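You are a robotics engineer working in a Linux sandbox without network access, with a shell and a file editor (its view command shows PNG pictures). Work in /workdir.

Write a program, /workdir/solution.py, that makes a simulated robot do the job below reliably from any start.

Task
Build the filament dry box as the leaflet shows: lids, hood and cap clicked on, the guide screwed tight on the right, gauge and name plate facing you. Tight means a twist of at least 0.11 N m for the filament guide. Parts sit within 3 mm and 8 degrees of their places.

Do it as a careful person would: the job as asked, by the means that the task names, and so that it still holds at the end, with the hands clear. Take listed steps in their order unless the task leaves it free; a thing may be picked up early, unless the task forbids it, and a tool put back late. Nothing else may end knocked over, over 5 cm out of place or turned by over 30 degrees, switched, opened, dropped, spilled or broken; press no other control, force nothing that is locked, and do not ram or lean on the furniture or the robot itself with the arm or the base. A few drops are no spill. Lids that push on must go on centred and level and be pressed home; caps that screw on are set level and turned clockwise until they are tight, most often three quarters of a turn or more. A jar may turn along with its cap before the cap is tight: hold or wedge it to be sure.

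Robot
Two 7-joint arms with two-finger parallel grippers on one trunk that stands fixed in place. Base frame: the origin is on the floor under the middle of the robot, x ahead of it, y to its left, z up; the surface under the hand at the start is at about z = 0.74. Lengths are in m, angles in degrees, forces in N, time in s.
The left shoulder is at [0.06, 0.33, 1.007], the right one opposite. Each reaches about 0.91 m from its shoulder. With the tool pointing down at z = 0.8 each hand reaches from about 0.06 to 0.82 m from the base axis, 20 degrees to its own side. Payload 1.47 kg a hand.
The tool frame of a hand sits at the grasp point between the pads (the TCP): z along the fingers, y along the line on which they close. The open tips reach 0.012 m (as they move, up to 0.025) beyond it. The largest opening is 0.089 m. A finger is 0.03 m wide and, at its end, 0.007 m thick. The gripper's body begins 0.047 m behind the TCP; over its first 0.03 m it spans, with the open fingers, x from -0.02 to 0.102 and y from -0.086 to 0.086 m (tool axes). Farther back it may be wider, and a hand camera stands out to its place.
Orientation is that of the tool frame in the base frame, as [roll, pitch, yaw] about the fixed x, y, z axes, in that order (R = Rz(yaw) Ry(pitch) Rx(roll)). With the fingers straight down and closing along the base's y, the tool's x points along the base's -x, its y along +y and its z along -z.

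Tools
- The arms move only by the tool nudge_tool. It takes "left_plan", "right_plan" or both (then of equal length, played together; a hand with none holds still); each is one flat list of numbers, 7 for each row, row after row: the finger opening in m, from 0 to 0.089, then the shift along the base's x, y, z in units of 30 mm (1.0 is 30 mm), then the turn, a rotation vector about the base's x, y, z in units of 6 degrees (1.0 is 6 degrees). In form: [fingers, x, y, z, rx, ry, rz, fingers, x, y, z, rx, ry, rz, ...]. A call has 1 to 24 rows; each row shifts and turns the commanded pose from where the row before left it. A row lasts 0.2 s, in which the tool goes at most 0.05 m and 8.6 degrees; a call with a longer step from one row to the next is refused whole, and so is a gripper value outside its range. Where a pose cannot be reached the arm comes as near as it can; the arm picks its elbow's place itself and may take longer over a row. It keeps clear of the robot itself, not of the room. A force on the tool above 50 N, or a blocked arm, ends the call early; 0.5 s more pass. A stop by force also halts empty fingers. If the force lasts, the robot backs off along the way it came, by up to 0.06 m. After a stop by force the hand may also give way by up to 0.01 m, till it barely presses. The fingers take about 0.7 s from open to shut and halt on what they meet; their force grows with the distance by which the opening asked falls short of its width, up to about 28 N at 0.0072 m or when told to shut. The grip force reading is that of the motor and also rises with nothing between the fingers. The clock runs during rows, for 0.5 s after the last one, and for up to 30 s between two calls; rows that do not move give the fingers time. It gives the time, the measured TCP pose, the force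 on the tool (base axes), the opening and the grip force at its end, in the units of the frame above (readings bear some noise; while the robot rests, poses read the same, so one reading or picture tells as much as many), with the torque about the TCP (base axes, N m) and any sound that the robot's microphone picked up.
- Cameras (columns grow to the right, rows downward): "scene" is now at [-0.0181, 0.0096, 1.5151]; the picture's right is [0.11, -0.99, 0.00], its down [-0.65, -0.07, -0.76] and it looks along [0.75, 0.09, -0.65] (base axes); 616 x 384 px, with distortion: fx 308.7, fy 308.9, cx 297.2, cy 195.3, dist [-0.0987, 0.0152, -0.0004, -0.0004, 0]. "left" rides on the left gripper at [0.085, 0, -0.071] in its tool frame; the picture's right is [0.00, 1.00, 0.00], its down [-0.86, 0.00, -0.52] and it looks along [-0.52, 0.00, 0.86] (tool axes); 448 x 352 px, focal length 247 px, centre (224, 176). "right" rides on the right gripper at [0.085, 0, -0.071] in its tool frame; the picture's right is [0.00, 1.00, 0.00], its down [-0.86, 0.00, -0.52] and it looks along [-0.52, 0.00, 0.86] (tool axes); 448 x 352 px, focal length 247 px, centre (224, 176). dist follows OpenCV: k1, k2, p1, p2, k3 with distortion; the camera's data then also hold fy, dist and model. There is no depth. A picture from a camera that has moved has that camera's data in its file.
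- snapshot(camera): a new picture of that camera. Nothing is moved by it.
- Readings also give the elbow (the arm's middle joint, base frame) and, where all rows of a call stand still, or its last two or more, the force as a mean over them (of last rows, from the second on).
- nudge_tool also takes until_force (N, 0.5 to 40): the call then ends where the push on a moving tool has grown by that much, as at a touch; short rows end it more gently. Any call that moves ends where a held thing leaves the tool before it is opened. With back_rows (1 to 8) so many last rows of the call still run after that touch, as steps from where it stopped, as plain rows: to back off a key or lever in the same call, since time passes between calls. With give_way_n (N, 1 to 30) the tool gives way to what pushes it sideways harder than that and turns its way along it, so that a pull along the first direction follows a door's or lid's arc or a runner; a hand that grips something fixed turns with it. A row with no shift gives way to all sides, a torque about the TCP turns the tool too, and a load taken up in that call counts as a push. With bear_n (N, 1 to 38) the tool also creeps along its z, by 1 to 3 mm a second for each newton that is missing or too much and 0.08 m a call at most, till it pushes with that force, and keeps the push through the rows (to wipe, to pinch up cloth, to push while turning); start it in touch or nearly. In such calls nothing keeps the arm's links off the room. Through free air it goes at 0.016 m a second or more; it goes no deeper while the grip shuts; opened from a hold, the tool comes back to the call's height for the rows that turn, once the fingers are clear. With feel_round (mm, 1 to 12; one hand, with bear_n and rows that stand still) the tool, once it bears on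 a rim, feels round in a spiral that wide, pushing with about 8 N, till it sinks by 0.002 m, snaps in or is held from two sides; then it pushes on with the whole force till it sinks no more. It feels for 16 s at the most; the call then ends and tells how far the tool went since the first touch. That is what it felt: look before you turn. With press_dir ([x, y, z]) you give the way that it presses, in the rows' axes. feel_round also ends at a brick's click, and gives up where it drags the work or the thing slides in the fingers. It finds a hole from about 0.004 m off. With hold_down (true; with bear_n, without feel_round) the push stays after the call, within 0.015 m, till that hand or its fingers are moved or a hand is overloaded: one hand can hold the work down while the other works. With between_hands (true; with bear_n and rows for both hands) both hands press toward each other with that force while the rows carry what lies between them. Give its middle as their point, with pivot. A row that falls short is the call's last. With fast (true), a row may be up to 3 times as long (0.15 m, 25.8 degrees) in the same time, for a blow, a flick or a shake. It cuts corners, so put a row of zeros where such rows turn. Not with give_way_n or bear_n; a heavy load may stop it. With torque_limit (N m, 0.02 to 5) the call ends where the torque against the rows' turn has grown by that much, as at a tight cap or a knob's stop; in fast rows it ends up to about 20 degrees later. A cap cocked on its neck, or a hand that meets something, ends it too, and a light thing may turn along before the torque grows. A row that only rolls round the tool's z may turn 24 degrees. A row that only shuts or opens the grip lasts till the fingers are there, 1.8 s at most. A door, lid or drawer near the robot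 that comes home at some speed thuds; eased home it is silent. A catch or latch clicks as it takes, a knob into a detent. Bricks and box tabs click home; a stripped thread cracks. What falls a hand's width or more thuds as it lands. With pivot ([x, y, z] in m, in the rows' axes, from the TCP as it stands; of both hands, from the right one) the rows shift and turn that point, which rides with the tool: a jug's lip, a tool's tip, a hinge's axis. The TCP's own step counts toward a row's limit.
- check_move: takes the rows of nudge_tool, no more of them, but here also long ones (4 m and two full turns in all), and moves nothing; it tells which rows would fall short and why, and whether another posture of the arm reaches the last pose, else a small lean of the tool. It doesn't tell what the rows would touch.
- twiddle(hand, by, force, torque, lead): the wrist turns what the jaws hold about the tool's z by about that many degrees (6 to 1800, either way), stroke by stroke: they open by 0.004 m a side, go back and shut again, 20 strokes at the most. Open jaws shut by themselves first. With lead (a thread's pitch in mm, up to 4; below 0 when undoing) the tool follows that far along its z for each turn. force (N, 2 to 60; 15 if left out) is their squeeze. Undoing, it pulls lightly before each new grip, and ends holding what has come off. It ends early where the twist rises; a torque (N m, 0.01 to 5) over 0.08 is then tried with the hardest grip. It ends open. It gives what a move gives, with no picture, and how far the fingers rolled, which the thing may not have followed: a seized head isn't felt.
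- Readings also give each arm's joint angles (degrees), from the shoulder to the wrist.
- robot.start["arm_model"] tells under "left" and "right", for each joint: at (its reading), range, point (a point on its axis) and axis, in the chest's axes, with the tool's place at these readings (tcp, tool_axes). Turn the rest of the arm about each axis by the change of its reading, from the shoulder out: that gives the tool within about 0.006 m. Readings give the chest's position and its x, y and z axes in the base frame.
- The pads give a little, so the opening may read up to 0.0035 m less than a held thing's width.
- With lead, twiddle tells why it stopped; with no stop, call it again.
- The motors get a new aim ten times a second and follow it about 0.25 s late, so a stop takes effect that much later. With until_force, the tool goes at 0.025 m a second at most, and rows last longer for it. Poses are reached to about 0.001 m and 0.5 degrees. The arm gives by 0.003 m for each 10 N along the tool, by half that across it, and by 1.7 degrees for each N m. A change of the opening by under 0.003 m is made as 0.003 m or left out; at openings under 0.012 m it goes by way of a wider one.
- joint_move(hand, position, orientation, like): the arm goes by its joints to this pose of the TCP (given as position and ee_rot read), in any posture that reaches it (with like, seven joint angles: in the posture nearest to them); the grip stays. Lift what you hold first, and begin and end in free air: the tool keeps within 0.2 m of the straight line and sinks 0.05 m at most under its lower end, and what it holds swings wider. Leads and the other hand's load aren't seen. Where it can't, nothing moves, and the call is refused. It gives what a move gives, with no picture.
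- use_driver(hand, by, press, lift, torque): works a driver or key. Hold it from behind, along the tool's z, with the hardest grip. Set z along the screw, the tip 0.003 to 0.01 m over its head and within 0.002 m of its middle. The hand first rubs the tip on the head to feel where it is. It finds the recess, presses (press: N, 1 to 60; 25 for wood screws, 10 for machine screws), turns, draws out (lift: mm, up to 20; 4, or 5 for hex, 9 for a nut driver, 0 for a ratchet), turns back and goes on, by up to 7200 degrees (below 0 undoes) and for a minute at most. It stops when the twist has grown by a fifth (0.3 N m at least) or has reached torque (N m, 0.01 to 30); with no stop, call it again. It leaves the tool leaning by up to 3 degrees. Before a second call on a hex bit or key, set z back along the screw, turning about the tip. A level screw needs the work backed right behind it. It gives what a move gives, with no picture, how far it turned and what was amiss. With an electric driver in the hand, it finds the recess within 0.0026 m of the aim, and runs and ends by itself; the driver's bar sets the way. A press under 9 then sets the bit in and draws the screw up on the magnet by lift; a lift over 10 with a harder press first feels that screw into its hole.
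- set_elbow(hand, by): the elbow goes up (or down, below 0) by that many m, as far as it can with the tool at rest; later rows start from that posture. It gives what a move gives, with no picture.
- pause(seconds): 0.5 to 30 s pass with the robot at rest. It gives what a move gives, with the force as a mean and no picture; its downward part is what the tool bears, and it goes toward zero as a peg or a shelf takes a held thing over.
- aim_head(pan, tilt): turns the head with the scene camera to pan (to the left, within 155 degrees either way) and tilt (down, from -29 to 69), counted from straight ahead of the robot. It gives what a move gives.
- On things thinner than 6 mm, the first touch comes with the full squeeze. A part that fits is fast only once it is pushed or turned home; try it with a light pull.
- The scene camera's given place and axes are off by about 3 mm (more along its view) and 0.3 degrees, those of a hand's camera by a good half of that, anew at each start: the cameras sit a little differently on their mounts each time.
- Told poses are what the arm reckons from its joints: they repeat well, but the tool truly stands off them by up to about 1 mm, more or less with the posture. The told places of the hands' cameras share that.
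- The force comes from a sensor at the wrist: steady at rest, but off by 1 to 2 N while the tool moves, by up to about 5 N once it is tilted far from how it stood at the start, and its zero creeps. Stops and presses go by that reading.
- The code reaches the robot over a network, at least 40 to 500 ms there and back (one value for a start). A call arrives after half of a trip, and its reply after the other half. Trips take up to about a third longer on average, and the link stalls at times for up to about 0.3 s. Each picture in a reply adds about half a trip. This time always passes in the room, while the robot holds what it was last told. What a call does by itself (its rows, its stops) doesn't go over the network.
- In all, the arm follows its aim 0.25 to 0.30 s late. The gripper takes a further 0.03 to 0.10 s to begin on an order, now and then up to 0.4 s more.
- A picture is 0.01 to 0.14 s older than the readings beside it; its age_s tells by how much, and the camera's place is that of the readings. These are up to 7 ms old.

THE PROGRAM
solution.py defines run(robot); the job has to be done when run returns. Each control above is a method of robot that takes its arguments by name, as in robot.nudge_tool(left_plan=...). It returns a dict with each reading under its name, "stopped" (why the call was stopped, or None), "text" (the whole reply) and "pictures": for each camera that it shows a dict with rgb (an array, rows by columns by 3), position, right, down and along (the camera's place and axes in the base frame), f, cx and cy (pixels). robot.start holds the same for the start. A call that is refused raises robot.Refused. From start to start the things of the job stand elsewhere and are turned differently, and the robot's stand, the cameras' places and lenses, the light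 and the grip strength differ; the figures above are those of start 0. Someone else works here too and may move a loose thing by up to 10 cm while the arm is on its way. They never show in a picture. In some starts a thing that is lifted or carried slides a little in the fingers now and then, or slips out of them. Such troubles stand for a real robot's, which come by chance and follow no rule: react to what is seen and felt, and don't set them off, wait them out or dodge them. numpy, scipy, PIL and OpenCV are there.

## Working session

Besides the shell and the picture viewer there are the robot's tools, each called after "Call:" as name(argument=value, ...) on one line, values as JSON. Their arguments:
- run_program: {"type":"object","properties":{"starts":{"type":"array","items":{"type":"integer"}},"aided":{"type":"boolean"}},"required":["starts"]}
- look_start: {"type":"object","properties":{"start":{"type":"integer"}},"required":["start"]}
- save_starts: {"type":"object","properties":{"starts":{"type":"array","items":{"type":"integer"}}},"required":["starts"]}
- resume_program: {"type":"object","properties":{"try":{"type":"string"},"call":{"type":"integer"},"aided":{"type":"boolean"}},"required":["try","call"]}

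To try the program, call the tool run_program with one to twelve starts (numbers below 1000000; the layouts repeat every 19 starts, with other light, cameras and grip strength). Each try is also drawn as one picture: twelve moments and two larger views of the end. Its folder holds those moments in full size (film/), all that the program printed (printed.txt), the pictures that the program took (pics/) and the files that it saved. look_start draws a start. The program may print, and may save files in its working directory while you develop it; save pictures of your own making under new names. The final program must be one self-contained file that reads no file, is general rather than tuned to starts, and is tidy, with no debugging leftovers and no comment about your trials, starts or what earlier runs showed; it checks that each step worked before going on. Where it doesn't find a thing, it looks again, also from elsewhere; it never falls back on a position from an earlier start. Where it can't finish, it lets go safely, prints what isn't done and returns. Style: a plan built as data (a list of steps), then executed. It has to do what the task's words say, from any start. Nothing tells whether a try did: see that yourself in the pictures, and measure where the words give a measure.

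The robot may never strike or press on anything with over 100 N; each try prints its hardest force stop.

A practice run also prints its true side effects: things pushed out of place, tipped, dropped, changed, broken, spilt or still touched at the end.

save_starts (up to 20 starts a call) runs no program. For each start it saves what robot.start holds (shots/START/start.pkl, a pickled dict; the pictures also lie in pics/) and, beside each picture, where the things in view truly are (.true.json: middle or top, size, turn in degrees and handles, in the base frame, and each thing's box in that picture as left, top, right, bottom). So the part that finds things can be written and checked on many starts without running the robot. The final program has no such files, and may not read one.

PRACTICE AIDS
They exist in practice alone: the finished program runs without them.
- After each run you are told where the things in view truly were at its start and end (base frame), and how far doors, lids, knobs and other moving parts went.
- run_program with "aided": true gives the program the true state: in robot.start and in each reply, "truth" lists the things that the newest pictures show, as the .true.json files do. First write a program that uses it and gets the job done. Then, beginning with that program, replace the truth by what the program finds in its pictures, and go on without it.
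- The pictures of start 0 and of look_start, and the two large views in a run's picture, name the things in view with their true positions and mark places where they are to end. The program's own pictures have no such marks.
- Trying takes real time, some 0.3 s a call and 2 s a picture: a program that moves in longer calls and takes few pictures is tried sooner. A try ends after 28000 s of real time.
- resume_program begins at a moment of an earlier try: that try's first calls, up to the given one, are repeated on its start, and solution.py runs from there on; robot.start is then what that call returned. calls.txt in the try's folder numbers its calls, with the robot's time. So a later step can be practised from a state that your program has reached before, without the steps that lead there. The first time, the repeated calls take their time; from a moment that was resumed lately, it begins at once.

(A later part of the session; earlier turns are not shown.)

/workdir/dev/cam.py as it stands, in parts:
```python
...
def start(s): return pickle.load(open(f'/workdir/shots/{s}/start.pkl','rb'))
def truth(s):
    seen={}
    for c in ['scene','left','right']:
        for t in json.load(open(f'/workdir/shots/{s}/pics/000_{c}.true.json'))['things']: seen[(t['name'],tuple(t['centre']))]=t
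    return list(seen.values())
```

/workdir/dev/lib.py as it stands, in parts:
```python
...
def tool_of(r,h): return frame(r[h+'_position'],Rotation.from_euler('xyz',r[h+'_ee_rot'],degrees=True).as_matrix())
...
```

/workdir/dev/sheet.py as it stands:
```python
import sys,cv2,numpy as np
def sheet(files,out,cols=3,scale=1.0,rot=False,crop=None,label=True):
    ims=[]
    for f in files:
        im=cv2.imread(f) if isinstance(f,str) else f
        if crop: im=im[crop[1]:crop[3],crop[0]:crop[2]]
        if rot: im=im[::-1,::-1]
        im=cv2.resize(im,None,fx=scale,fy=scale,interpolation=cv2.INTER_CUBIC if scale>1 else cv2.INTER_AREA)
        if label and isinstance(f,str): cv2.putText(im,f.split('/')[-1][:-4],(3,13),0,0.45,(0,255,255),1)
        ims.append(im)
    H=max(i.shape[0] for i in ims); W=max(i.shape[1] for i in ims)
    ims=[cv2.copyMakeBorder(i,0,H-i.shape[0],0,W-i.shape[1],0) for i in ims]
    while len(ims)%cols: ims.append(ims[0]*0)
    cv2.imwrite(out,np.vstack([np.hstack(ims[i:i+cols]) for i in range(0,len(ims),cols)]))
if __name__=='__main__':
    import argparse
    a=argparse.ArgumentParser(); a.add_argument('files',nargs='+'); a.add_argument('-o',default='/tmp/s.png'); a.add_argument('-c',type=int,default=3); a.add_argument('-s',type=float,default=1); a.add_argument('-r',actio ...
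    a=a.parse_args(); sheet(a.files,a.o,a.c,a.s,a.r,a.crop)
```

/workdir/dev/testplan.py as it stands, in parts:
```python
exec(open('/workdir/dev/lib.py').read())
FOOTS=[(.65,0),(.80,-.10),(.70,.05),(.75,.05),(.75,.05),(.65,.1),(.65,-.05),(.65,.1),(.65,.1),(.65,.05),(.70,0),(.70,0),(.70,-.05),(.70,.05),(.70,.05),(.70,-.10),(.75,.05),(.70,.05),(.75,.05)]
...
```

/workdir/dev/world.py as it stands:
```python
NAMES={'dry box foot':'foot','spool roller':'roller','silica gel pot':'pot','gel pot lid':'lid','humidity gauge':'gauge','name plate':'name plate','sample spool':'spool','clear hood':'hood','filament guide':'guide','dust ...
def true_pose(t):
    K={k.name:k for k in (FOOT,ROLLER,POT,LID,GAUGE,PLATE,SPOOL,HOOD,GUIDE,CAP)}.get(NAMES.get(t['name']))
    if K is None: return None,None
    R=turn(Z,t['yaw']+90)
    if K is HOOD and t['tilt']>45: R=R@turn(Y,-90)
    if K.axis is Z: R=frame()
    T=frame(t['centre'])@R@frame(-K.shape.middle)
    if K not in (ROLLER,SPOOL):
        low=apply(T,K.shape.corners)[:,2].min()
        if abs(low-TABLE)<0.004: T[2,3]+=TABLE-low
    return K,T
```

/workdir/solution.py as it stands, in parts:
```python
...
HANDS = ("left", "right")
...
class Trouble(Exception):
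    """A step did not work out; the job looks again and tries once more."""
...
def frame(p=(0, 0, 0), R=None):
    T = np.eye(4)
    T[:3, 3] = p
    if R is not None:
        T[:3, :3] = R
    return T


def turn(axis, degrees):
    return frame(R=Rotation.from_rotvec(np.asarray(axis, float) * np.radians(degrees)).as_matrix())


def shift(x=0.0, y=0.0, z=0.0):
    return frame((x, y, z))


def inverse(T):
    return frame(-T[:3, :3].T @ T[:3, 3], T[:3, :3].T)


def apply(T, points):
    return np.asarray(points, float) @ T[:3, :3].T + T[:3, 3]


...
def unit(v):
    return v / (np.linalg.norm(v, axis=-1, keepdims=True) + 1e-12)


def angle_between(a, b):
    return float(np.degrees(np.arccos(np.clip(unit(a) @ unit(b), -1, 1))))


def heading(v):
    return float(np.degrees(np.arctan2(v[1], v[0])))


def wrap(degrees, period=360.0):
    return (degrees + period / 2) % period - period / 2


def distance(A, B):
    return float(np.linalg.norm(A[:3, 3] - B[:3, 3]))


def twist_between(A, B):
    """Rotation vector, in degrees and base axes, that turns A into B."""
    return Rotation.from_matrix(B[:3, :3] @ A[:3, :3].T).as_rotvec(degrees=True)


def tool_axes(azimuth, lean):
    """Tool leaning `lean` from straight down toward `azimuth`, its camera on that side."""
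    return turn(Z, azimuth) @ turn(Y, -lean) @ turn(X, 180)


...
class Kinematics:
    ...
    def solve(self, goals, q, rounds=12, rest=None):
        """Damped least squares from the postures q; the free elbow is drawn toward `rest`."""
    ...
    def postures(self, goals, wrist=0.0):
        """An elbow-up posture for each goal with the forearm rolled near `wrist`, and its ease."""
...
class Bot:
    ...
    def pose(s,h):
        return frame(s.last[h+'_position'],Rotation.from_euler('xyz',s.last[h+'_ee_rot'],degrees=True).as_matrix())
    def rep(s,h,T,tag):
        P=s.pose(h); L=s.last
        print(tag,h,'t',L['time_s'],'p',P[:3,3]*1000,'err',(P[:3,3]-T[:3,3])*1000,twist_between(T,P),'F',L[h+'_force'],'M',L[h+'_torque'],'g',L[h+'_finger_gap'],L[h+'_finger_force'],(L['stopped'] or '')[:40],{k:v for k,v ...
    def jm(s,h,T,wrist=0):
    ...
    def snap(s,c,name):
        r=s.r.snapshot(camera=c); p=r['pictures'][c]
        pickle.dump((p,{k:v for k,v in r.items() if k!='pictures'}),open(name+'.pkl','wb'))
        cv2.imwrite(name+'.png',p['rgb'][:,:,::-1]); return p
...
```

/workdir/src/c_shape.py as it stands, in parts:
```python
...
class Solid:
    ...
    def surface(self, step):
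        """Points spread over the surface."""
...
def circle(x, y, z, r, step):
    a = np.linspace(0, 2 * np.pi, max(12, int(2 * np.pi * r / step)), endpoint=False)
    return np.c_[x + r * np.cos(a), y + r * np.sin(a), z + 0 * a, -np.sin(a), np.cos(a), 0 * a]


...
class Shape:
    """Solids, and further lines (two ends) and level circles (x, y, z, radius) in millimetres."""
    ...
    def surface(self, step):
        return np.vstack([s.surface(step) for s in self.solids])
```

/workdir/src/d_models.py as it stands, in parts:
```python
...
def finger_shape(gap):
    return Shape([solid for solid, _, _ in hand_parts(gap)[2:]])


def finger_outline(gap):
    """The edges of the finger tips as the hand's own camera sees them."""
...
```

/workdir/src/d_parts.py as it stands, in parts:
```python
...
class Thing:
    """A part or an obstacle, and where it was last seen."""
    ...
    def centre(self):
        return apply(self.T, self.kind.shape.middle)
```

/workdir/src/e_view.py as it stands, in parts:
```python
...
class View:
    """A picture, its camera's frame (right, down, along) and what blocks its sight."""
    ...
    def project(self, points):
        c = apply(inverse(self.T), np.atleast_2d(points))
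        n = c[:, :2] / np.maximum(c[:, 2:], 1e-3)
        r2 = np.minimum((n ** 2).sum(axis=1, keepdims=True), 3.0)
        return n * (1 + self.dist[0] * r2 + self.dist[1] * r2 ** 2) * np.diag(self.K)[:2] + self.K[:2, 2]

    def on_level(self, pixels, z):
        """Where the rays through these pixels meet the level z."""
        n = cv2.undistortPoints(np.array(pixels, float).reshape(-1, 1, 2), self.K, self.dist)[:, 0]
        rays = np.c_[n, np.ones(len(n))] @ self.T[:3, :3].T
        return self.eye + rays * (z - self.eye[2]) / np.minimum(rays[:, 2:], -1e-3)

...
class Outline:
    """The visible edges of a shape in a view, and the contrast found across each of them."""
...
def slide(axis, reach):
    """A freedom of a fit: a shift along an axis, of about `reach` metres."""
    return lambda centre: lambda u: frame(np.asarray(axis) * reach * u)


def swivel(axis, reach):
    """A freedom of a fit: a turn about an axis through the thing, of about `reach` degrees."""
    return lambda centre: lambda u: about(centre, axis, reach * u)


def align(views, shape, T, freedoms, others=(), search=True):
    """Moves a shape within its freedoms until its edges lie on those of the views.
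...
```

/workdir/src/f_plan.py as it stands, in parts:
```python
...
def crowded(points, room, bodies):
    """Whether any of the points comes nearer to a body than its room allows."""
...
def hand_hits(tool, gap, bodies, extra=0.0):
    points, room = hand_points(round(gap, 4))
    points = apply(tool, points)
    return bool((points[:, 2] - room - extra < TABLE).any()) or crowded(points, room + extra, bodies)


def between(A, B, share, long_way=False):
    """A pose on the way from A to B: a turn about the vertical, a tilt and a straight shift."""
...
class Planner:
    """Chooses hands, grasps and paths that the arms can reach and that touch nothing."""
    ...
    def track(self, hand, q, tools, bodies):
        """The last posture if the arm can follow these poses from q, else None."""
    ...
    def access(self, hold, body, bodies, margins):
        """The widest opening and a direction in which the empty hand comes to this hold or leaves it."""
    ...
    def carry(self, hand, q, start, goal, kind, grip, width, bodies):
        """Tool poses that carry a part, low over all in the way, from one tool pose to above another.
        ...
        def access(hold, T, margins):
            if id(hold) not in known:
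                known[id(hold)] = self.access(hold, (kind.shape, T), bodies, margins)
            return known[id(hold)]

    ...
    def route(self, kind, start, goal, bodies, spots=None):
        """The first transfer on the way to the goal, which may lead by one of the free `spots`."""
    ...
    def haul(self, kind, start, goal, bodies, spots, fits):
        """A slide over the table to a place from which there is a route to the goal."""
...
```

```bash
cd /workdir && cat > src/g_arm.py <<'E'

# ---------------------------------------------------------------- the arms

class Arm:
    """One arm with its fingers and camera. Both arms share `state`, the robot's last readings."""

    def __init__(self, robot, hand, state):
        self.robot, self.hand, self.state = robot, hand, state
        self.opening = OPEN
        self.told_mount = inverse(self.pose) @ View(robot.start["pictures"][hand]).T
        self.mount = MOUNT
        self.sounds = ""

    def reading(self, name):
        return np.array(self.state[f"{self.hand}_{name}"], float)

    @property
    def pose(self):
        return frame(self.reading("position"), Rotation.from_euler("xyz", self.reading("ee_rot"), degrees=True).as_matrix())

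    @property
    def q(self):
        return self.reading("joint angles")

    @property
    def gap(self):
        return float(self.reading("finger_gap"))

    def call(self, control, **arguments):
        try:
            reply = getattr(self.robot, control)(**arguments)
        except self.robot.Refused as refusal:
            raise Trouble(f"the {self.hand} arm refused a move: {refusal}") from refusal
        self.state.update(reply)
        self.sounds += str(reply.get("sound", ""))
        return reply["stopped"]

    def nudge(self, steps, **options):
        """Plays rows of (shift, turn). True if they ended at the touch or twist that `options` ask for."""
        rows = [float(v) for move, spin in steps for v in (self.opening, *np.divide(move, 0.03), *np.divide(spin, 6))]
        stopped = self.call("nudge_tool", **{f"{self.hand}_plan": rows}, **options)
        if stopped and "as much as was asked" not in stopped:
            raise Trouble(f"the {self.hand} arm was {stopped}")
        return bool(stopped)

    def follow(self, poses, stride=0.03, rest=2, **options):
        steps = []
        for A, B in zip([self.pose] + list(poses), poses):
            move, spin = B[:3, 3] - A[:3, 3], twist_between(A, B)
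            count = int(max(np.linalg.norm(move) / stride, np.linalg.norm(spin) / 7)) + 1
            steps += [(move / count, spin / count)] * count
        steps += [STILL] * rest
        return any(self.nudge(steps[k:k + 24], **options) for k in range(0, len(steps), 24))

    def settle(self, pose):
        """Goes to a pose near by and works off what is left of the way."""
        for _ in range(3):
            self.follow([pose], 0.015)
            if distance(self.pose, pose) < 0.0005:
                return
        if distance(self.pose, pose) > 0.003:
            raise Trouble(f"the {self.hand} arm falls short")

    def jump(self, pose, q):
        euler = Rotation.from_matrix(pose[:3, :3]).as_euler("xyz", degrees=True)
        stopped = self.call("joint_move", hand=self.hand, position=pose[:3, 3].tolist(),
                            orientation=euler.tolist(), like=np.round(q, 1).tolist())
        if stopped:
            raise Trouble(f"the {self.hand} arm was {stopped}")

    def fingers(self, opening):
        self.opening = float(np.clip(opening, 0, OPEN))
        self.nudge([STILL] * 2)

    def holds(self, width):
        return width - 0.005 < self.gap < width + 0.003 and self.reading("finger_force") > 8

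    def look(self):
        picture = self.robot.snapshot(camera=self.hand)["pictures"][self.hand]
        tool = View(picture).T @ inverse(self.told_mount)
        return View(picture, tool @ self.mount, [(finger_shape(self.gap), tool)])

    def load(self):
        """The force and torque on the tool at rest."""
        self.call("pause", seconds=0.5)
        return self.reading("force"), self.reading("torque")


STILL = (np.zeros(3), np.zeros(3))
E
cat > src/j_job.py <<'E'

# ---------------------------------------------------------------- the job

class Job:
    def __init__(self, robot):
        self.robot = robot
        state = dict(robot.start)
        self.arms = {hand: Arm(robot, hand, state) for hand in HANDS}
        self.planner = Planner(robot.start)
        self.foot, self.things, self.fixtures = None, [], []

    # ------------------------------------------------------------ getting about

    def bodies(self, but=None):
        return self.fixtures + [thing.body for thing in self.things if thing is not but]

    def overhead(self, hand, tool, q, gap):
        """A pose above `tool`, clear of all that stands on the table, and the posture there."""
        top = max([apply(thing.T, thing.kind.shape.corners)[:, 2].max() for thing in self.things] + [TABLE + 0.13])
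        rise = max(0.0, top + 0.11 - tool[2, 3])
        inward = unit((self.planner.arms[hand].shoulder - tool[:3, 3]) * [1, 1, 0])
        for pull in np.arange(0, 0.3, 0.03):
            high = frame(inward * pull + Z * rise) @ tool
            path = [between(tool, high, share) for share in np.linspace(0.125, 1, 8)]
            found = self.planner.track(hand, q, path, self.bodies())
            if found is not None and not any(hand_hits(T, gap, self.bodies()) for T in path):
                return high, found
        raise Trouble(f"no free way up for the {hand} hand")

    def rise(self, arm):
        high, _ = self.overhead(arm.hand, arm.pose, arm.q, arm.gap)
        if distance(high, arm.pose) > 0.005:
            arm.follow([high], 0.04, rest=0)

    def park(self, arm):
        pose = shift(0.38, 0.5 * self.planner.arms[arm.hand].side, 1.07) @ tool_axes(0, 10)
        if distance(arm.pose, pose) > 0.02:
            self.rise(arm)
            arm.jump(pose, self.planner.postures(arm.hand, pose[None])[0][0])

    def travel(self, hand, tool, q, opening):
        """Takes an empty hand to a pose, with the other one out of the way."""
        arm = self.arms[hand]
        for other in self.arms.values():
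            if other is not arm:
                self.park(other)
        q = self.planner.arms[hand].solve(tool[None], q[None])[0][0]
        high, q = self.overhead(hand, tool, q, opening)
        self.rise(arm)
        arm.jump(high, q)
        arm.opening = opening
        arm.follow([tool], 0.035, rest=3)
        return arm

    # ------------------------------------------------------------ looking

    def locate(self, thing, view, reach=0.012):
        """Fits a thing to a close view."""
        shape, others = thing.kind.shape, self.bodies(thing)
        spin = [] if thing.kind.axis is Z else [swivel(Z, 500 * reach)]
        T, _, _ = align([view], shape, thing.T, [slide(X, reach), slide(Y, reach)] + spin, others)
        fine = [slide(X, 0.002), slide(Y, 0.002), slide(Z, 0.001)] + [swivel(Z, 2)] * len(spin)
        T, score, share = align([view], shape, T, fine, others, search=False)
        self.note("locate", thing, view, T, score, share)
        if score < 0.25 or share < 0.15:
            raise Trouble(f"the {thing.kind.name} is not where it was")
        thing.T = T

    def locate_foot(self, view):
        self.locate(self.foot, view, 0.004)
        for thing in self.things:
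            if thing.seat is not None:
                thing.T = self.foot.T @ thing.seat

    def locate_held(self, thing, arm, view, grip):
        """Fits a held thing, which can only have slid or turned between the pads."""
        tool = arm.pose
        x, y, z = tool[:3, :3].T
        T, _, _ = align([view], thing.kind.shape, tool @ grip, [slide(x, 0.005), slide(z, 0.005), swivel(y, 8)])
        fine = [slide(x, 0.002), slide(y, 0.0006), slide(z, 0.002), swivel(x, 1), swivel(y, 3), swivel(z, 1)]
        T, score, share = align([view], thing.kind.shape, T, fine, search=False)
        self.note("held", thing, view, T, score, share, tool @ grip)
        thing.T = T
        return inverse(tool) @ T

    # ------------------------------------------------------------ handling

    def note(self, *what):
        pass

    def fits(self, thing, T):
        points = apply(T, thing.kind.points[::5])
        return (points[:, 0].min() > self.foot.T[0, 3] - 0.24 and np.abs(points[:, 1] - self.foot.T[1, 3]).max() < 0.62
                and not crowded(points, 0.015, self.bodies(thing)))

    def plan(self, thing, goal):
        kind, bodies = thing.kind, self.bodies(thing)
        transfer = self.planner.route(kind, thing.T, goal, bodies)
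        if transfer:
            return transfer
        yaws = (0,) if kind.axis is Z else range(0, 360, 30)
        spots = [shift(x, y, TABLE - kind.shape.low[2]) @ turn(Z, yaw) for x in np.arange(0.45, 0.81, 0.05)
                 for y in np.arange(-0.55, 0.56, 0.05) for yaw in yaws if np.hypot(*thing.centre[:2] - (x, y)) < 0.35]
        spots = [T for T in spots if self.fits(thing, T)]
        transfer = self.planner.route(kind, thing.T, goal, bodies, spots)
        if not transfer and kind.hauls:
            transfer = self.planner.haul(kind, thing.T, goal, bodies, spots, lambda T: self.fits(thing, T))
        if not transfer:
            raise Trouble(f"no way to bring the {kind.name} to its place")
        return transfer

    def pick(self, thing, goal):
        """Grips a thing for the next leg of its way to the goal."""
        seen_by = None
        for _ in range(5):
            transfer = self.plan(thing, goal)
            hold, opening, way = transfer.pick
            arm, hover = self.arms[hold.hand], frame(way * HOVER) @ hold.tool
            self.note("plan", thing, transfer)
            if seen_by is arm and distance(arm.pose, hover) < 0.03 and np.linalg.norm(twist_between(arm.pose, hover)) < 20:
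                break
            seen_by = self.travel(hold.hand, hover, hold.q, OPEN)
            self.locate(thing, arm.look())
        else:
            raise Trouble(f"the {thing.kind.name} does not stay in one place")
        arm.opening = opening
        arm.follow([hover], 0.015, rest=3)
        arm.follow([frame(way * 0.004) @ hold.tool], 0.005, until_force=5)
        arm.settle(hold.tool)
        arm.fingers(hold.grasp.width - 0.009)
        if not arm.holds(hold.grasp.width):
            raise Trouble(f"the grip on the {thing.kind.name} failed")
        return arm, transfer

    def put(self, thing, arm, transfer, seat):
        """Carries a gripped thing to the end of the transfer and sets it down. Gives the height left."""
        kind, grasp = thing.kind, transfer.pick.hold.grasp
        grip = inverse(arm.pose) @ thing.T
        grip[1, 3] = (inverse(transfer.pick.hold.tool) @ thing.T)[1, 3]
        path = self.planner.carry(arm.hand, arm.q, transfer.pick.hold.tool, transfer.place.hold.tool, kind, grip,
                                  grasp.width, self.bodies(thing))
        if path is None:
            raise Trouble(f"no free way for the {kind.name}")
        arm.follow(path, 0.025, rest=3)
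        for _ in range(4):
            if not arm.holds(grasp.width):
                raise Trouble(f"the {kind.name} slipped out")
            view = arm.look()
            grip = self.locate_held(thing, arm, view, grip)
            if seat is not None:
                self.locate_foot(view)
            goal = nearest_alike(kind, transfer.goal if seat is None else self.foot.T @ seat, thing.T)
            above = shift(z=thing.T[2, 3] - goal[2, 3]) @ goal
            arm.settle(above @ inverse(grip))
            if distance(above, thing.T) < 0.004 and np.linalg.norm(twist_between(above, thing.T)) < 3:
                break
        tool = goal @ inverse(grip)
        arm.follow([shift(z=-0.003) @ tool], 0.003, until_force=4)
        thing.T = arm.pose @ grip
        self.note("down", thing, arm, tool)
        return thing.T[2, 3] - goal[2, 3]

    def let_go(self, arm, access):
        arm.fingers(access.opening)
        arm.follow([frame(access.way * HOVER) @ arm.pose], 0.015)


def nearest_alike(kind, goal, T):
    """Of all poses in which a part lies as in `goal`, the one nearest to T."""
    if kind.axis is None:
        return goal
    now, wanted = T[:3, :3] @ kind.axis, goal[:3, :3] @ kind.axis
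    if kind.axis is X and now @ wanted < 0:
        wanted = -wanted
    return frame(goal[:3, 3], (turn(unit(np.cross(now, wanted)), angle_between(now, wanted)) @ T)[:3, :3])
E
cat > dev/aid.py <<'E'

# ================================================================ development aids
import pickle,time
np.set_printoptions(precision=2,suppress=True,linewidth=200)
TRUTH={}; LOG=dict(n=0,pics=0,last=[])
def bright(im,g=0.6): return (255*(np.clip(im,0,255)/255.)**g).astype(np.uint8)
def overlay(view,items,pad=12,others=(),g=0.6,size=300):
    pts=[o.uv for o in (Outline(view,shape,T,others,2) for shape,T in items) if len(o.points)]
    uv=np.vstack(pts) if pts else np.array([[0,0],[447,351]])
    a=np.maximum(uv.min(0)-pad,0).astype(int); b=np.minimum(uv.max(0)+pad,view.rgb.shape[1::-1]).astype(int); zoom=size/max(b-a)
    im=cv2.resize(bright(view.rgb[a[1]:b[1],a[0]:b[0],::-1],g),None,fx=zoom,fy=zoom,interpolation=cv2.INTER_CUBIC)
    for u in (uv-a+0.5)*zoom-0.5: cv2.circle(im,(int(u[0]*16),int(u[1]*16)),11,(255,0,255),-1,cv2.LINE_AA,4)
    return im
class Spy:
    def __init__(s,r): s._r=r; s.start=r.start; s.Refused=r.Refused; LOG['last']=r.start.get('truth',[]); s.t=0
    def __getattr__(s,name):
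        def f(**k):
            LOG['n']+=1; r=getattr(s._r,name)(**k)
            if name=='snapshot': LOG['last']=r.get('truth',[]); LOG['pic']=r['pictures'][k['camera']]; return r
            h=k.get('hand') or ('left' if 'left_plan' in k else 'right' if 'right_plan' in k else None); s.t=r['time_s']
            extra={a:b for a,b in r.items() if a not in s.start and a not in('stopped','text','truth') and 'allow' not in a and 'mean' not in a}
            if h and (VERBOSE or r['stopped'] or extra): print(f"   #{LOG['n']} {name[:5]} {h[0]} t{r['time_s']:.0f} p",np.array(r[h+'_position'])*1000,'F',r[h+'_force'],'M',r[h+'_torque'],'g',r[h+'_finger_gap'],r[h+'_finger_force'],'q',np.round(r[h+'_joint angles']).astype(int),(r['stopped'] or '')[-60:],extra or '')
            return r
        return f
def off(kind,T):
    c=[(np.linalg.norm(t['centre']-apply(T,kind.shape.middle)),i,t) for i,t in enumerate(LOG['last']) if NAMES.get(t['name'])==kind.name]
    if not c: return 'no truth'
    t=min(c)[2]; K,U=true_pose(t)
    return f"est-true {(apply(T,kind.shape.middle)-t['centre'])*1000} tilt {t['tilt']}"+('' if kind.axis is Z else f" yaw {wrap(heading(T[:3,1])-heading(U[:3,1]),180 if kind.axis is X else 360):.1f}")
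def note(self,what,thing,*a):
    n=LOG['n']; k=thing.kind
    if what in('locate','held'):
        view,T,score,share=a[:4]; ref=a[4] if len(a)>4 else thing.T
        print(f" #{n} {what} {k.name} moved",(T[:3,3]-ref[:3,3])*1000,twist_between(ref,T),f"s{score:.2f}/{share:.2f}",off(k,T))
        cv2.imwrite(f'{n:03d}_{what}_{k.name[:4]}.jpg',overlay(view,[(k.shape,T)],others=self.bodies(thing) if what=='locate' else ()))
        pickle.dump(dict(pic=LOG['pic'],T=view.T,tool=view.blockers[0][1] if view.blockers else None,gap=[x.gap for x in self.arms.values()],pose=T,ref=ref,truth=LOG['last'],things=[(t.kind.name,t.T) for t in self.things]),open(f'{n:03d}_{what}_{k.name[:4]}.pkl','wb'))
    elif what=='plan':
        r=a[0]; h=r.pick.hold; print(f" #{n} plan {k.name} {h.hand[0]}{[x is h.grasp for x in list(k.grasps)+list(k.hauls)].index(True)} lean {angle_between(h.tool[:3,2],-Z):.0f} open {r.pick.opening:.3f}/{r.place.opening:.3f} q",h.q.round().astype(int),'to',r.goal[:3,3]*1000)
    elif what=='down': print(f" #{n} down {k.name} tool-goal",(a[0].pose[:3,3]-a[1][:3,3])*1000,'in foot',(inverse(self.foot.T)@thing.T)[:3,3]*1000)
    else: print(f" #{n}",what,k.name,*a)
Job.note=note
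def aided_world(job,robot):
    seen=[]
    for h,arm in job.arms.items():
        sg=1 if h=='left' else -1; views=[]
        for x,y in ((.56,.47),(.76,.27),(.58,.13)):
            T=shift(x-.036,y*sg,1.02)@tool_axes(0,31); job.travel(h,T,job.planner.postures(h,T[None])[0][0],OPEN); v=arm.look(); seen+=LOG['last']; views.append(View(LOG['pic'],MOUNT))
        T,q,_=align(views,finger_outline(arm.gap),frame(),[slide(a,.005) for a in MOUNT[:3,:3].T]); arm.mount=inverse(T)@MOUNT; print('mount',h,T[:3,3]*1000,q)
    for t in {(t['name'],tuple(t['centre'])):t for t in seen}.values():
        K,T=true_pose(t)
        if K: job.things.append(Thing(K,T))
    job.foot=[t for t in job.things if t.kind is FOOT][0]
    job.fixtures=[(Shape([box((260,400),(-200,300),(0,280))]),job.foot.T)]+[(ROLLER_HOLDER if t.kind is ROLLER else SPOOL_HOLDER,t.T) for t in job.things if t.kind in (ROLLER,SPOOL) and np.linalg.norm(t.T[:2,3]-job.foot.T[:2,3])>.1]
E
cat > dev/main1.py <<'E'
VERBOSE=True
SEQ=[(ROLLER,mm(0,34,26.5)),(ROLLER,mm(0,-34,26.5))]+[(POT,mm(x,y,10)) for x,y in RINGS]+[(LID,mm(x,y,43.5)) for x,y in RINGS[:1]]
def run(robot):
    robot=Spy(robot); job=Job(robot); aided_world(job,robot)
    for kind,seat in SEQ:
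        t=min((t for t in job.things if t.kind is kind and t.seat is None),key=lambda t:distance(t.T,job.foot.T@seat))
        print('==',kind.name,LOG['n'],robot.t)
        arm,tr=job.pick(t,job.foot.T@seat)
        left=job.put(t,arm,tr,seat)
        job.let_go(arm,tr.place)
        v=arm.look(); job.locate_foot(v); job.locate(t,v,.004); print('   result',(inverse(job.foot.T)@t.T)[:3,3]*1000); t.seat=seat
E
cat > dev/build.sh <<'E'
#!/bin/bash
cd /workdir
if [ -n "$1" ]; then cat src/*.py dev/world.py dev/aid.py "$@" > solution.py; else cat src/*.py > solution.py; fi
python3 -m py_compile solution.py && wc -l solution.py
E
chmod +x dev/build.sh; dev/build.sh dev/main1.py
```

```text
1144 solution.py
```

Call:
run_program(starts=[0], aided=true)

```text
start 0: the program ran to its end; ended at 224 s after 137 calls; force stops 0; side effects: none; picture: runs/007_start0/film.png
truly, at the start (base frame, m): spool roller middle [0.478, 0.131, 0.763], turned -95.0 degrees; spool roller middle [0.473, 0.061, 0.763], turned -95.0 degrees; silica gel pot middle [0.621, 0.263, 0.76], turned 141.0 degrees; silica gel pot middle [0.621, 0.355, 0.76], turned 167.0 degrees; silica gel pot middle [0.776, -0.012, 0.76], turned 50.0 degrees; humidity gauge middle [0.479, -0.017, 0.756], turned 158.0 degrees; name plate middle [0.471, -0.158, 0.752], turned 4.0 degrees; sample spool middle [0.73, 0.197, 0.806], turned -74.0 degrees; gel pot lid middle [0.514, 0.253, 0.745], turned -49.0 degrees; gel pot lid middle [0.514, 0.312, 0.745], turned -88.0 degrees; gel pot lid middle [0.484, 0.386, 0.745], turned -168.0 degrees; clear hood middle [0.72, -0.271, 0.789], turned 43.0 degrees; filament guide middle [0.47, -0.269, 0.755], turned -162.0 degrees; dust cap middle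 [0.521, -0.264, 0.748], turned -90.0 degrees; roller holder middle [0.476, 0.097, 0.751], turned -95.0 degrees; dry box foot middle [0.65, 0.0, 0.756], turned -90.0 degrees
truly, at the end (base frame, m): spool roller middle [0.659, -0.035, 0.767], turned -90.0 degrees; spool roller middle [0.66, 0.034, 0.767], turned -90.0 degrees; silica gel pot middle [0.682, -0.077, 0.77], turned 116.0 degrees; silica gel pot middle [0.638, 0.077, 0.77], turned 138.0 degrees; silica gel pot middle [0.682, 0.077, 0.77], turned 47.0 degrees; humidity gauge middle [0.479, -0.017, 0.756], turned 158.0 degrees; name plate middle [0.471, -0.158, 0.752], turned 4.0 degrees; sample spool middle [0.73, 0.197, 0.806], turned -74.0 degrees; gel pot lid middle [0.682, 0.077, 0.791], turned -78.0 degrees; gel pot lid middle [0.514, 0.312, 0.745], turned -88.0 degrees; gel pot lid middle [0.484, 0.386, 0.745], turned -168.0 degrees; clear hood middle [0.72, -0.271, 0.789], turned 43.0 degrees; filament guide middle [0.47, -0.269, 0.755], turned -162.0 degrees; dust cap middle [0.521, -0.264, 0.748], turned -90.0 degrees; dry box foot middle [0.65, 0.0, 0.756], turned -90.0 degrees; spool holder middle [0.73, 0.197, 0.753], turned -74.0 degrees
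5] tilt 0 yaw -0.3
   #123 nudge r t207 p [679.5  75.5 835. ] F [0.2, 0.3, 0.3] M [-0.05, 0.05, 0.0] g 0.0312 27.2 q [37 48 -6 77  5 34  1]  
   #124 nudge r t208 p [679.9  75.5 833.4] F [0.2, 0.4, 0.0] M [-0.06, 0.03, -0.01] g 0.0312 27.1 q [38 48 -6 77  4 33  2]  
   #125 nudge r t210 p [679.7  75.5 834.5] F [0.0, 0.5, 0.2] M [-0.07, 0.01, -0.02] g 0.0312 27.8 q [38 48 -6 77  4 33  2]  
 #126 held lid moved [0.92 0.43 1.17] [ 2.78 -4.73  0.07] s0.78/0.69 est-true [-1.95 -0.24 -1.83] tilt 1
 #126 locate foot moved [0.28 0.04 0.15] [0.   0.   0.06] s0.64/0.37 est-true [-0.74  0.12  0.71] tilt 0 yaw -0.2
   #127 nudge r t211 p [681.4  77.6 834.3] F [0.2, 0.1, 0.3] M [-0.02, 0.03, 0.0] g 0.0312 27.7 q [37 52 -6 68  4 44  1]  
   #128 nudge r t213 p [681.5  76.6 835.6] F [0.0, 0.4, 0.1] M [-0.06, 0.0, -0.01] g 0.0312 27.4 q [37 52 -6 68  4 44  1]  
   #129 nudge r t214 p [681.4  76.9 834.4] F [0.2, 0.5, 0.4] M [-0.08, 0.04, -0.01] g 0.0312 27.3 q [37 52 -6 67  4 44  2]  
 #130 held lid moved [-0.73 -0.12 -1.4 ] [-2.98  4.93 -0.06] s0.80/0.77 est-true [-1.86 -0.01 -3.49] tilt 5
 #130 locate foot moved [-0.01  0.18 -0.13] [ 0.    0.   -0.07] s0.72/0.40 est-true [-0.75  0.31  0.57] tilt 0 yaw -0.3
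   #131 nudge r t216 p [678.9  76.1 834.2] F [0.2, 0.4, 0.1] M [-0.06, 0.03, -0.01] g 0.0312 27.9 q [38 48 -6 78  4 32  2]  
   #132 nudge r t217 p [680.2  75.2 834.1] F [-0.1, 0.6, 0.2] M [-0.09, 0.0, -0.02] g 0.0312 27.7 q [38 48 -6 78  4 33  1]  
   #133 nudge r t218 p [678.9  75.2 835.3] F [0.0, 0.5, 0.2] M [-0.07, 0.01, -0.02] g 0.0312 27.6 q [38 47 -6 78  4 33  2]  
   #134 nudge r t220 p [680.3  76.1 818.6] F [0.2, 0.3, 0.4] M [-0.05, 0.04, 0.0] g 0.0312 27.9 q [39 49 -7 77  6 31  0] ose now lies on the row's line, as far along as the tool got {'stopped in row 8 (right hand)': "the force on the tool changed by as much as was asked; the commanded pose now lies on the row's line, as far along as the tool got"}
 #134 down lid tool-goal [0.8  0.61 1.26] in foot [22.76 77.57 44.76]
   #135 nudge r t221 p [680.3  76.1 818.7] F [0.0, 0.2, 0.3] M [-0.04, 0.01, 0.0] g 0.0431 0.1 q [39 49 -7 77  6 31  0]  
   #136 nudge r t223 p [659.   64.2 879.2] F [0.2, 0.4, 0.1] M [-0.05, 0.04, -0.01] g 0.0431 0.0 q [40 39 -8 85  5 34  0]  
 #137 locate foot moved [-0.32 -0.31 -0.06] [0.   0.   0.02] s0.66/0.54 est-true [-1.07 -0.01  0.51] tilt 0 yaw -0.3
 #137 locate lid moved [-1.44 -0.59 -0.04] [0. 0. 0.] s0.82/1.00 est-true [-1.03  0.13 -0.21] tilt 0
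   result [21.67 77.27 44.78]
```

```bash
cd /workdir && grep -v '^   #' runs/007_start0/printed.txt | sed -e 's/  */ /g' | cut -c1-150; grep '^   #' runs/007_start0/printed.txt | sed -n '24,42p' | sed -e 's/  */ /g' | cut -c1-130
```

```text
mount left [-0.22 -1.08 -0.65] 0.9518374440570673
mount right [-0.92 -0.33 0.47] 0.9474605286720758
== roller 20 28.6
 #20 plan roller r2 lean 15 open 0.044/0.032 q [ 55 29 -10 115 -15 28 65] to [660. 34. 766.5]
 #23 locate roller moved [-0.43 0.34 -0.25] [0. 0. 0.5] s0.65/0.91 est-true [-0.43 0.34 -0.25] tilt 90 yaw 0.5
 #23 plan roller r2 lean 15 open 0.044/0.032 q [ 55 29 -10 115 -15 28 65] to [660. 34. 766.5]
 #31 held roller moved [-0.48 -0.05 0.3 ] [-0. 1.24 0.14] s0.74/0.59 est-true [-0.87 0.18 0.26] tilt 90 yaw 0.5
 #31 locate foot moved [-1.25 0.13 0.4 ] [ 0. 0. -0.1] s0.76/0.66 est-true [-1.25 0.14 0.15] tilt 0 yaw -0.1
 #33 down roller tool-goal [0.35 0.22 1.02] in foot [ 0.34 34.25 27.52]
 #36 locate foot moved [-0.03 -0.12 -0.1 ] [ 0. 0. -0.02] s0.75/0.81 est-true [-1.28 0.03 0.04] tilt 0 yaw -0.1
 #36 locate roller moved [-0.05 -0.13 0.21] [-0. -0. -0.04] s0.69/0.96 est-true [-0.9 0.25 1.13] tilt 90 yaw -0.1
 result [ 0.3 34.24 27.83]
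== roller 36 56.1
 #36 plan roller r2 lean 15 open 0.044/0.032 q [ 58 38 -9 100 -13 35 67] to [658.65 -33.99 766.79]
 #40 locate roller moved [-0.36 -0.15 -0.31] [0. 0. 0.64] s0.66/0.91 est-true [-0.36 -0.15 -0.31] tilt 90 yaw -0.4
 #40 plan roller r2 lean 15 open 0.044/0.032 q [ 58 38 -9 100 -13 35 66] to [658.65 -33.99 766.79]
 #48 held roller moved [ 0.29 -0.09 1.02] [0. 1.02 0.07] s0.70/0.59 est-true [-0.5 0.41 0.92] tilt 90 yaw 0.1
 #48 locate foot moved [ 0.31 -0.15 -0.98] [0. 0. 0.01] s0.72/0.60 est-true [-0.96 -0.12 -0.93] tilt 0 yaw -0.1
 #50 down roller tool-goal [0.34 0.02 2.28] in foot [ 0.34 -33.94 28.78]
 #53 locate foot moved [-0.47 -0.04 0.02] [ 0. 0. -0.04] s0.71/0.76 est-true [-1.43 -0.15 -0.91] tilt 0 yaw -0.2
 #53 locate roller moved [-0.43 -0.24 0.07] [ 0. 0. -0.13] s0.65/0.96 est-true [-0.13 -0.32 1.16] tilt 90 yaw -0.1
 result [ 0.4 -34.14 28.82]
== pot 53 85.5
 #53 plan pot r4 lean 30 open 0.054/0.036 q [ 21 57 3 74 3 20 -10] to [680.77 76.76 749.34]
 #57 locate pot moved [-0.78 -0.24 -0.1 ] [0. 0. 0.] s0.74/1.00 est-true [-0.78 -0.24 -0.35] tilt 0
 #57 plan pot r4 lean 30 open 0.054/0.036 q [ 21 56 3 74 3 20 -10] to [680.77 76.76 749.34]
 #64 held pot moved [-0.21 0.18 0.2 ] [ 0.06 -0.13 0. ] s0.80/0.93 est-true [-0.92 0.25 -0.49] tilt 0
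 #64 locate foot moved [2.95 0.75 0.47] [0. 0. 0.06] s0.50/0.34 est-true [ 1.51 0.58 -0.44] tilt 0 yaw -0.1
 #68 down pot tool-goal [-0.7 0.34 6.76] in foot [21.29 77.11 16.73]
 #71 locate foot moved [-2.2 -0.55 0.74] [ 0. 0. -0.] s0.71/0.51 est-true [-0.68 0.03 0.3 ] tilt 0 yaw -0.1
 #71 locate pot moved [-1.28 -1.26 -0.17] [0. 0. 0.] s0.60/1.00 est-true [-0.34 -0.51 6.12] tilt 0
 result [22.21 76.4 15.82]
== pot 71 114.2
 #71 plan pot l2 lean 15 open 0.054/0.034 q [ 9 25 -2 122 -3 18 10] to [681.19 -77.02 750.55]
 #76 locate pot moved [ 1.18 -0.65 0.19] [0. 0. 0.] s0.76/1.00 est-true [ 1.18 -0.65 -0.06] tilt 0
 #76 plan pot l2 lean 15 open 0.054/0.034 q [ 9 25 -2 122 -3 18 10] to [681.19 -77.02 750.55]
 #84 held pot moved [-0.27 0.46 -0.31] [-0.44 -0.04 0.01] s0.81/0.82 est-true [ 0.54 -0.25 -0.84] tilt 0
 #84 locate foot moved [ 2.32 -1.08 0.15] [0. 0. 0.2] s0.74/0.43 est-true [ 1.64 -1.08 0.45] tilt 0 yaw 0.1
 #88 down pot tool-goal [-0.24 0.22 4.86] in foot [ 21.71 -76.8 14.86]
 #91 locate foot moved [-0.18 0.08 -0.36] [ 0. 0. -0.15] s0.68/0.59 est-true [ 1.46 -0.98 0.09] tilt 0 yaw -0.0
 #91 locate pot moved [ 0.76 -0.25 -0.22] [0. 0. 0.] s0.76/1.00 est-true [ 2.28 -1.06 5.09] tilt 0
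 result [ 22.84 -77.07 15. ]
== pot 91 148.2
 #91 plan pot l2 lean 15 open 0.054/0.042 q [ -3 25 1 123 1 17 -4] to [639.52 76.03 750.34]
 #95 locate pot moved [ 1.71 -0.37 0.1 ] [0. 0. 0.] s0.76/1.00 est-true [ 1.71 -0.37 -0.15] tilt 0
 #95 plan pot l2 lean 15 open 0.054/0.042 q [ -3 25 1 122 1 18 -4] to [639.52 76.03 750.34]
 #101 held pot moved [-0.1 0.26 0.01] [-0.37 0.22 0.01] s0.75/0.82 est-true [ 0.85 -0.05 0.26] tilt 1
 #101 locate foot moved [-0.01 0.17 0.62] [ 0. 0. -0.01] s0.76/0.49 est-true [ 1.45 -0.81 0.71] tilt 0 yaw -0.0
 #103 down pot tool-goal [ 0.24 0.1 -0.75] in foot [-21.92 77.17 9.24]
 #106 locate foot moved [ 0.21 -0.19 0.3 ] [0. 0. 0.03] s0.74/0.65 est-true [ 1.66 -1.01 1.01] tilt 0 yaw -0.0
 #106 locate pot moved [ 0.39 -0.42 0.27] [0. 0. 0.] s0.78/0.88 est-true [ 2.05 -1.08 0.22] tilt 0
 result [-21.7 76.95 9.2 ]
== lid 106 176.8
 #106 plan lid r3 lean 22 open 0.055/0.043 q [ 50 53 3 78 3 27 -12] to [683.68 75.98 784.76]
 #111 locate lid moved [-1.64 -0.34 -0.05] [0. 0. 0.] s0.58/1.00 est-true [-1.64 -0.34 0.2 ] tilt 0
 #111 plan lid r3 lean 22 open 0.055/0.043 q [ 50 53 3 79 3 27 -11] to [683.68 75.98 784.76]
 #119 held lid moved [ 0.31 0.4 -1.22] [ 2.83 -4.8 -0.03] s0.79/0.71 est-true [-1.16 0.05 -1.63] tilt 1
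 #119 locate foot moved [-2.44 1.25 -0.45] [ 0. 0. -0.2] s0.66/0.34 est-true [-0.78 0.28 0.57] tilt 0 yaw -0.2
 #122 held lid moved [-1.2 -0.48 -1.46] [-3.05 5.14 -0.08] s0.78/0.77 est-true [-2.27 -0.71 -3.25] tilt 6
 #122 locate foot moved [-0.24 -0.2 -0.01] [ 0. 0. -0.06] s0.70/0.40 est-true [-1.02 0.09 0.55] tilt 0 yaw -0.3
 #126 held lid moved [0.92 0.43 1.17] [ 2.78 -4.73 0.07] s0.78/0.69 est-true [-1.95 -0.24 -1.83] tilt 1
 #126 locate foot moved [0.28 0.04 0.15] [0. 0. 0.06] s0.64/0.37 est-true [-0.74 0.12 0.71] tilt 0 yaw -0.2
 #130 held lid moved [-0.73 -0.12 -1.4 ] [-2.98 4.93 -0.06] s0.80/0.77 est-true [-1.86 -0.01 -3.49] tilt 5
 #130 locate foot moved [-0.01 0.18 -0.13] [ 0. 0. -0.07] s0.72/0.40 est-true [-0.75 0.31 0.57] tilt 0 yaw -0.3
 #134 down lid tool-goal [0.8 0.61 1.26] in foot [22.76 77.57 44.76]
 #137 locate foot moved [-0.32 -0.31 -0.06] [0. 0. 0.02] s0.66/0.54 est-true [-1.07 -0.01 0.51] tilt 0 yaw -0.3
 #137 locate lid moved [-1.44 -0.59 -0.04] [0. 0. 0.] s0.82/1.00 est-true [-1.03 0.13 -0.21] tilt 0
 result [21.67 77.27 44.78]
 #32 nudge r t50 p [655.7 34.3 809.9] F [-0.5, 0.1, -0.6] M [-0.01, -0.08, 0.0] g 0.0196 21.2 q [ 36 46 -3 81 -11 40 42] 
 #33 nudge r t53 p [655.8 34.4 781.8] F [-0.1, 0.2, 0.4] M [-0.02, -0.02, -0.01] g 0.0196 21.4 q [ 36 48 -3 81 -11 37 42] ose now 
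 #34 nudge r t54 p [655.7 34.4 781.7] F [-0.4, 0.1, 0.1] M [-0.02, -0.05, 0.0] g 0.0325 0.0 q [ 36 48 -3 81 -11 37 42] 
 #35 nudge r t56 p [638.6 34.6 844.1] F [-0.5, 0.2, -0.1] M [-0.03, -0.08, 0.0] g 0.0325 0.0 q [ 37 40 -3 85 -11 42 42] 
 #37 nudge r t59 p [638.2 34.8 980.8] F [-0.5, 0.2, 0.4] M [-0.03, -0.08, 0.0] g 0.0325 0.1 q [36 33 -2 74 -9 60 39] 
 #38 joint r t60 p [457. 132.4 980.9] F [0.0, -0.1, -0.3] M [0.0, -0.01, 0.01] g 0.0325 0.0 q [ 59 21 -7 91 -12 61 63] 
 #39 nudge r t62 p [457.4 133.3 840.4] F [-0.4, -0.1, -0.1] M [0.01, -0.07, 0.01] g 0.0887 0.1 q [ 58 30 -7 101 -14 42 68] 
 #41 nudge r t64 p [456.4 132.7 840. ] F [-0.3, 0.1, -0.1] M [-0.02, -0.05, 0.0] g 0.0435 0.2 q [ 59 30 -7 101 -14 42 67] 
 #42 nudge r t68 p [471.9 131.3 781.8] F [-0.6, 0.0, 0.0] M [-0.01, -0.09, 0.0] g 0.0435 0.0 q [ 57 37 -7 100 -14 35 68] 
 #43 nudge r t69 p [474.1 131.6 777.4] F [-0.3, 0.0, -0.1] M [-0.01, -0.05, 0.01] g 0.0435 0.0 q [ 57 38 -7 100 -14 36 68] 
 #44 nudge r t70 p [474. 130.5 778.4] F [-0.6, 0.1, -0.1] M [-0.01, -0.1, 0.0] g 0.0435 0.1 q [ 57 37 -7 100 -14 35 67] 
 #45 nudge r t71 p [473. 131.5 777.2] F [-0.4, 0.1, 0.0] M [-0.01, -0.06, 0.0] g 0.0435 0.0 q [ 57 38 -7 100 -14 35 68] 
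 #46 nudge r t73 p [473. 131.6 777.2] F [-0.3, 0.3, 0.0] M [-0.02, -0.04, -0.01] g 0.0196 21.9 q [ 57 38 -7 100 -14 35 68] 
 #47 nudge r t77 p [654.5 -33.5 809.4] F [-0.3, 0.0, -0.6] M [0.0, -0.04, 0.0] g 0.0196 21.4 q [31 39 -4 92 -8 36 34] 
 #49 nudge r t79 p [653.5 -34.4 809.3] F [-0.5, 0.1, -0.4] M [-0.01, -0.07, 0.0] g 0.0196 22.1 q [32 39 -5 94 -9 34 36] 
 #50 nudge r t82 p [654.1 -34. 781.5] F [-0.8, 0.3, 0.7] M [-0.02, -0.03, 0.0] g 0.0196 21.7 q [32 42 -4 94 -9 31 36] ose now lies
 #51 nudge r t84 p [654.1 -34.1 781.4] F [-0.6, 0.2, 0.1] M [-0.02, -0.08, 0.0] g 0.0325 0.2 q [32 42 -4 94 -9 31 36] 
 #52 nudge r t86 p [637. -33.6 844.3] F [-0.4, 0.0, -0.2] M [0.0, -0.06, 0.0] g 0.0325 0.1 q [33 33 -4 97 -9 36 36] 
 #54 nudge r t88 p [636.8 -34.5 979.2] F [-0.2, 0.0, -0.3] M [0.0, -0.04, 0.0] g 0.0325 0.0 q [32 24 -4 87 -8 55 33] 
```

```bash
cd /workdir/runs/007_start0 && python3 ../../dev/sheet.py 064_locate_foot.jpg 064_held_pot.jpg 084_locate_foot.jpg 119_held_lid.jpg 111_locate_lid.jpg 137_locate_lid.jpg 031_held_roll.jpg 119_locate_foot.jpg -o /tmp/s.png -c 4 -s 1.15
```

```text
(no output)
```

View /tmp/s.png

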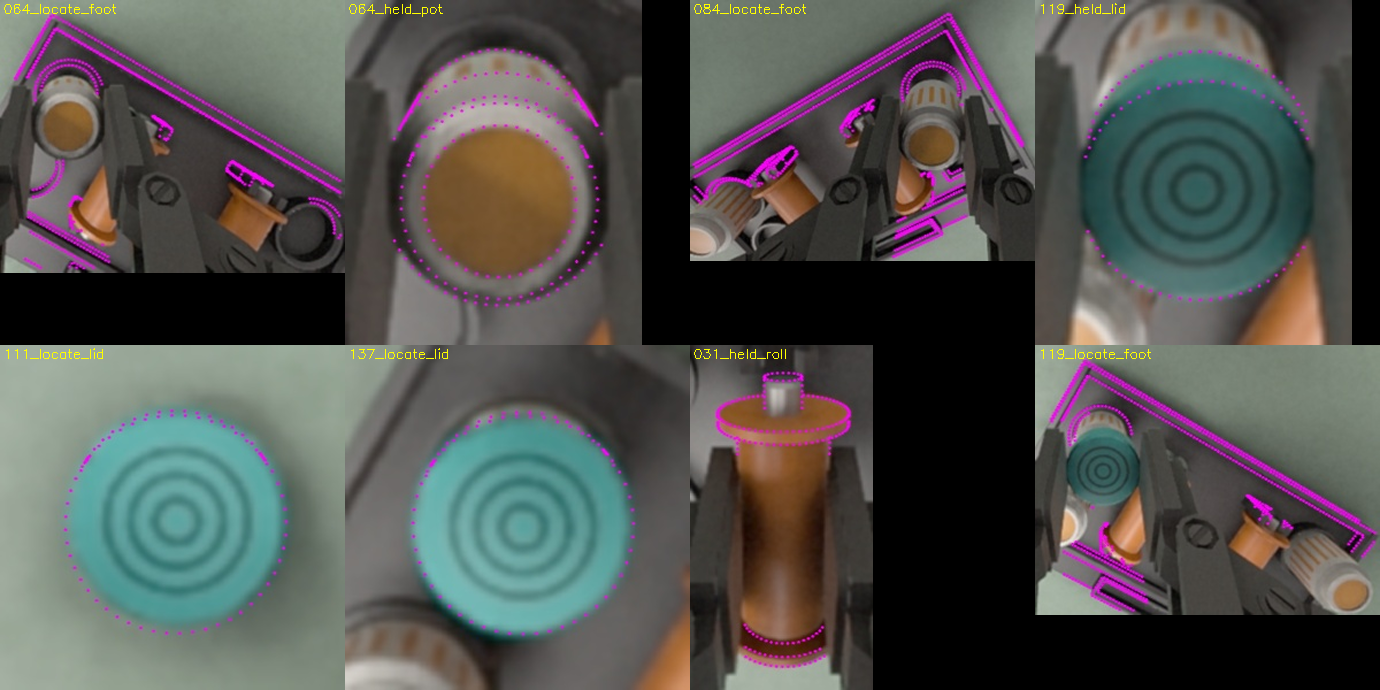

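```bash
cd /workdir && cat > dev/colstats.py <<'E'
exec(open('/workdir/dev/lib.py').read())
import matplotlib; matplotlib.use('Agg'); import matplotlib.pyplot as plt
def mask_of(view,shape,T):
    m=np.zeros(view.rgb.shape[:2],np.uint8)
    for s in shape.solids:
        if s.look!='glass': cv2.fillConvexPoly(m,cv2.convexHull((view.project(apply(T,s.surface(s.half[0]/3 if s.is_round else 1)))*16).astype(np.int32)),1,8,4)
    return m
D={}; tabs=[]
for s in range(19):
    d=start(s); th=[true_pose(t) for t in truth(s) if true_pose(t)[0]]
    for h in HANDS:
        tool=tool_of(d,h); v=View(d['pictures'][h]); fm=cv2.dilate(mask_of(v,finger_shape(.0887),tool),np.ones((9,9)))
        ms=[(k,mask_of(v,k.shape,T)) for k,T in th if apply(inverse(v.T),T[:3,3])[2]>.1]
        allm=sum(m for k,m in ms)+fm
        uv=np.mgrid[0:448:3,0:352:3].reshape(2,-1).T; P=v.on_level(uv,TABLE); F=[t for t in truth(s) if t['name']=='roller holder' or t['name']=='spool roller'][0]['centre']
        ok=(P[:,0]>F[0]-.02)&(P[:,0]<.85)&(abs(P[:,1])<.5)&(cv2.dilate(allm,np.ones((7,7)))[uv[:,1],uv[:,0]]==0)
        if ok.sum()<300: continue
        L=np.log(v.rgb+6); tp=L[uv[ok,1],uv[ok,0]]; t=np.median(tp,0); tabs.append(np.exp(t)-6)
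        f=lambda p:np.c_[(p-t)[:,0]-(p-t)[:,1],(p-t)[:,2]-(p-t)[:,1],(p-t).mean(1)]
        D.setdefault('table',[]).append(f(tp[::20]))
        for k,m in ms:
            e=cv2.erode(m,np.ones((3,3)))&(allm==1)
            if e.sum(): p=L[e>0]; D.setdefault(k.name,[]).append(f(p[np.random.permutation(len(p))[:80]]))
tabs=np.array(tabs); print(tabs.round()[::3]); print(np.log(tabs[:,[0,2]]/tabs[:,1:2]).mean(0),np.log(tabs[:,[0,2]]/tabs[:,1:2]).std(0))
fig,ax=plt.subplots(1,2,figsize=(13,6))
for (k,v),c in zip(D.items(),['olive','orange','m','c','gray','y','g','b','r','k','brown']):
    v=np.vstack(v); c={'table':'lime','roller':'orange','pot':'m','lid':'c','gauge':'silver','name plate':'y','spool':'g','guide':'b','cap':'r','foot':'k','hood':'brown'}[k]
    ax[0].scatter(v[:,0],v[:,1],s=2,c=c,label=k); ax[1].scatter(v[:,0],v[:,2],s=2,c=c)
ax[0].legend(markerscale=5); ax[0].grid(); ax[1].grid(); ax[0].set_xlabel('R/G'); ax[0].set_ylabel('B/G'); ax[1].set_ylabel('level'); plt.tight_layout(); plt.savefig('/tmp/s.png',dpi=85)
E
python3 dev/colstats.py
```

```text
Traceback (most recent call last):
  File "/workdir/dev/colstats.py", line 2, in <module>
    import matplotlib; matplotlib.use('Agg'); import matplotlib.pyplot as plt
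    ^^^^^^^^^^^^^^^^^
ModuleNotFoundError: No module named 'matplotlib'
```

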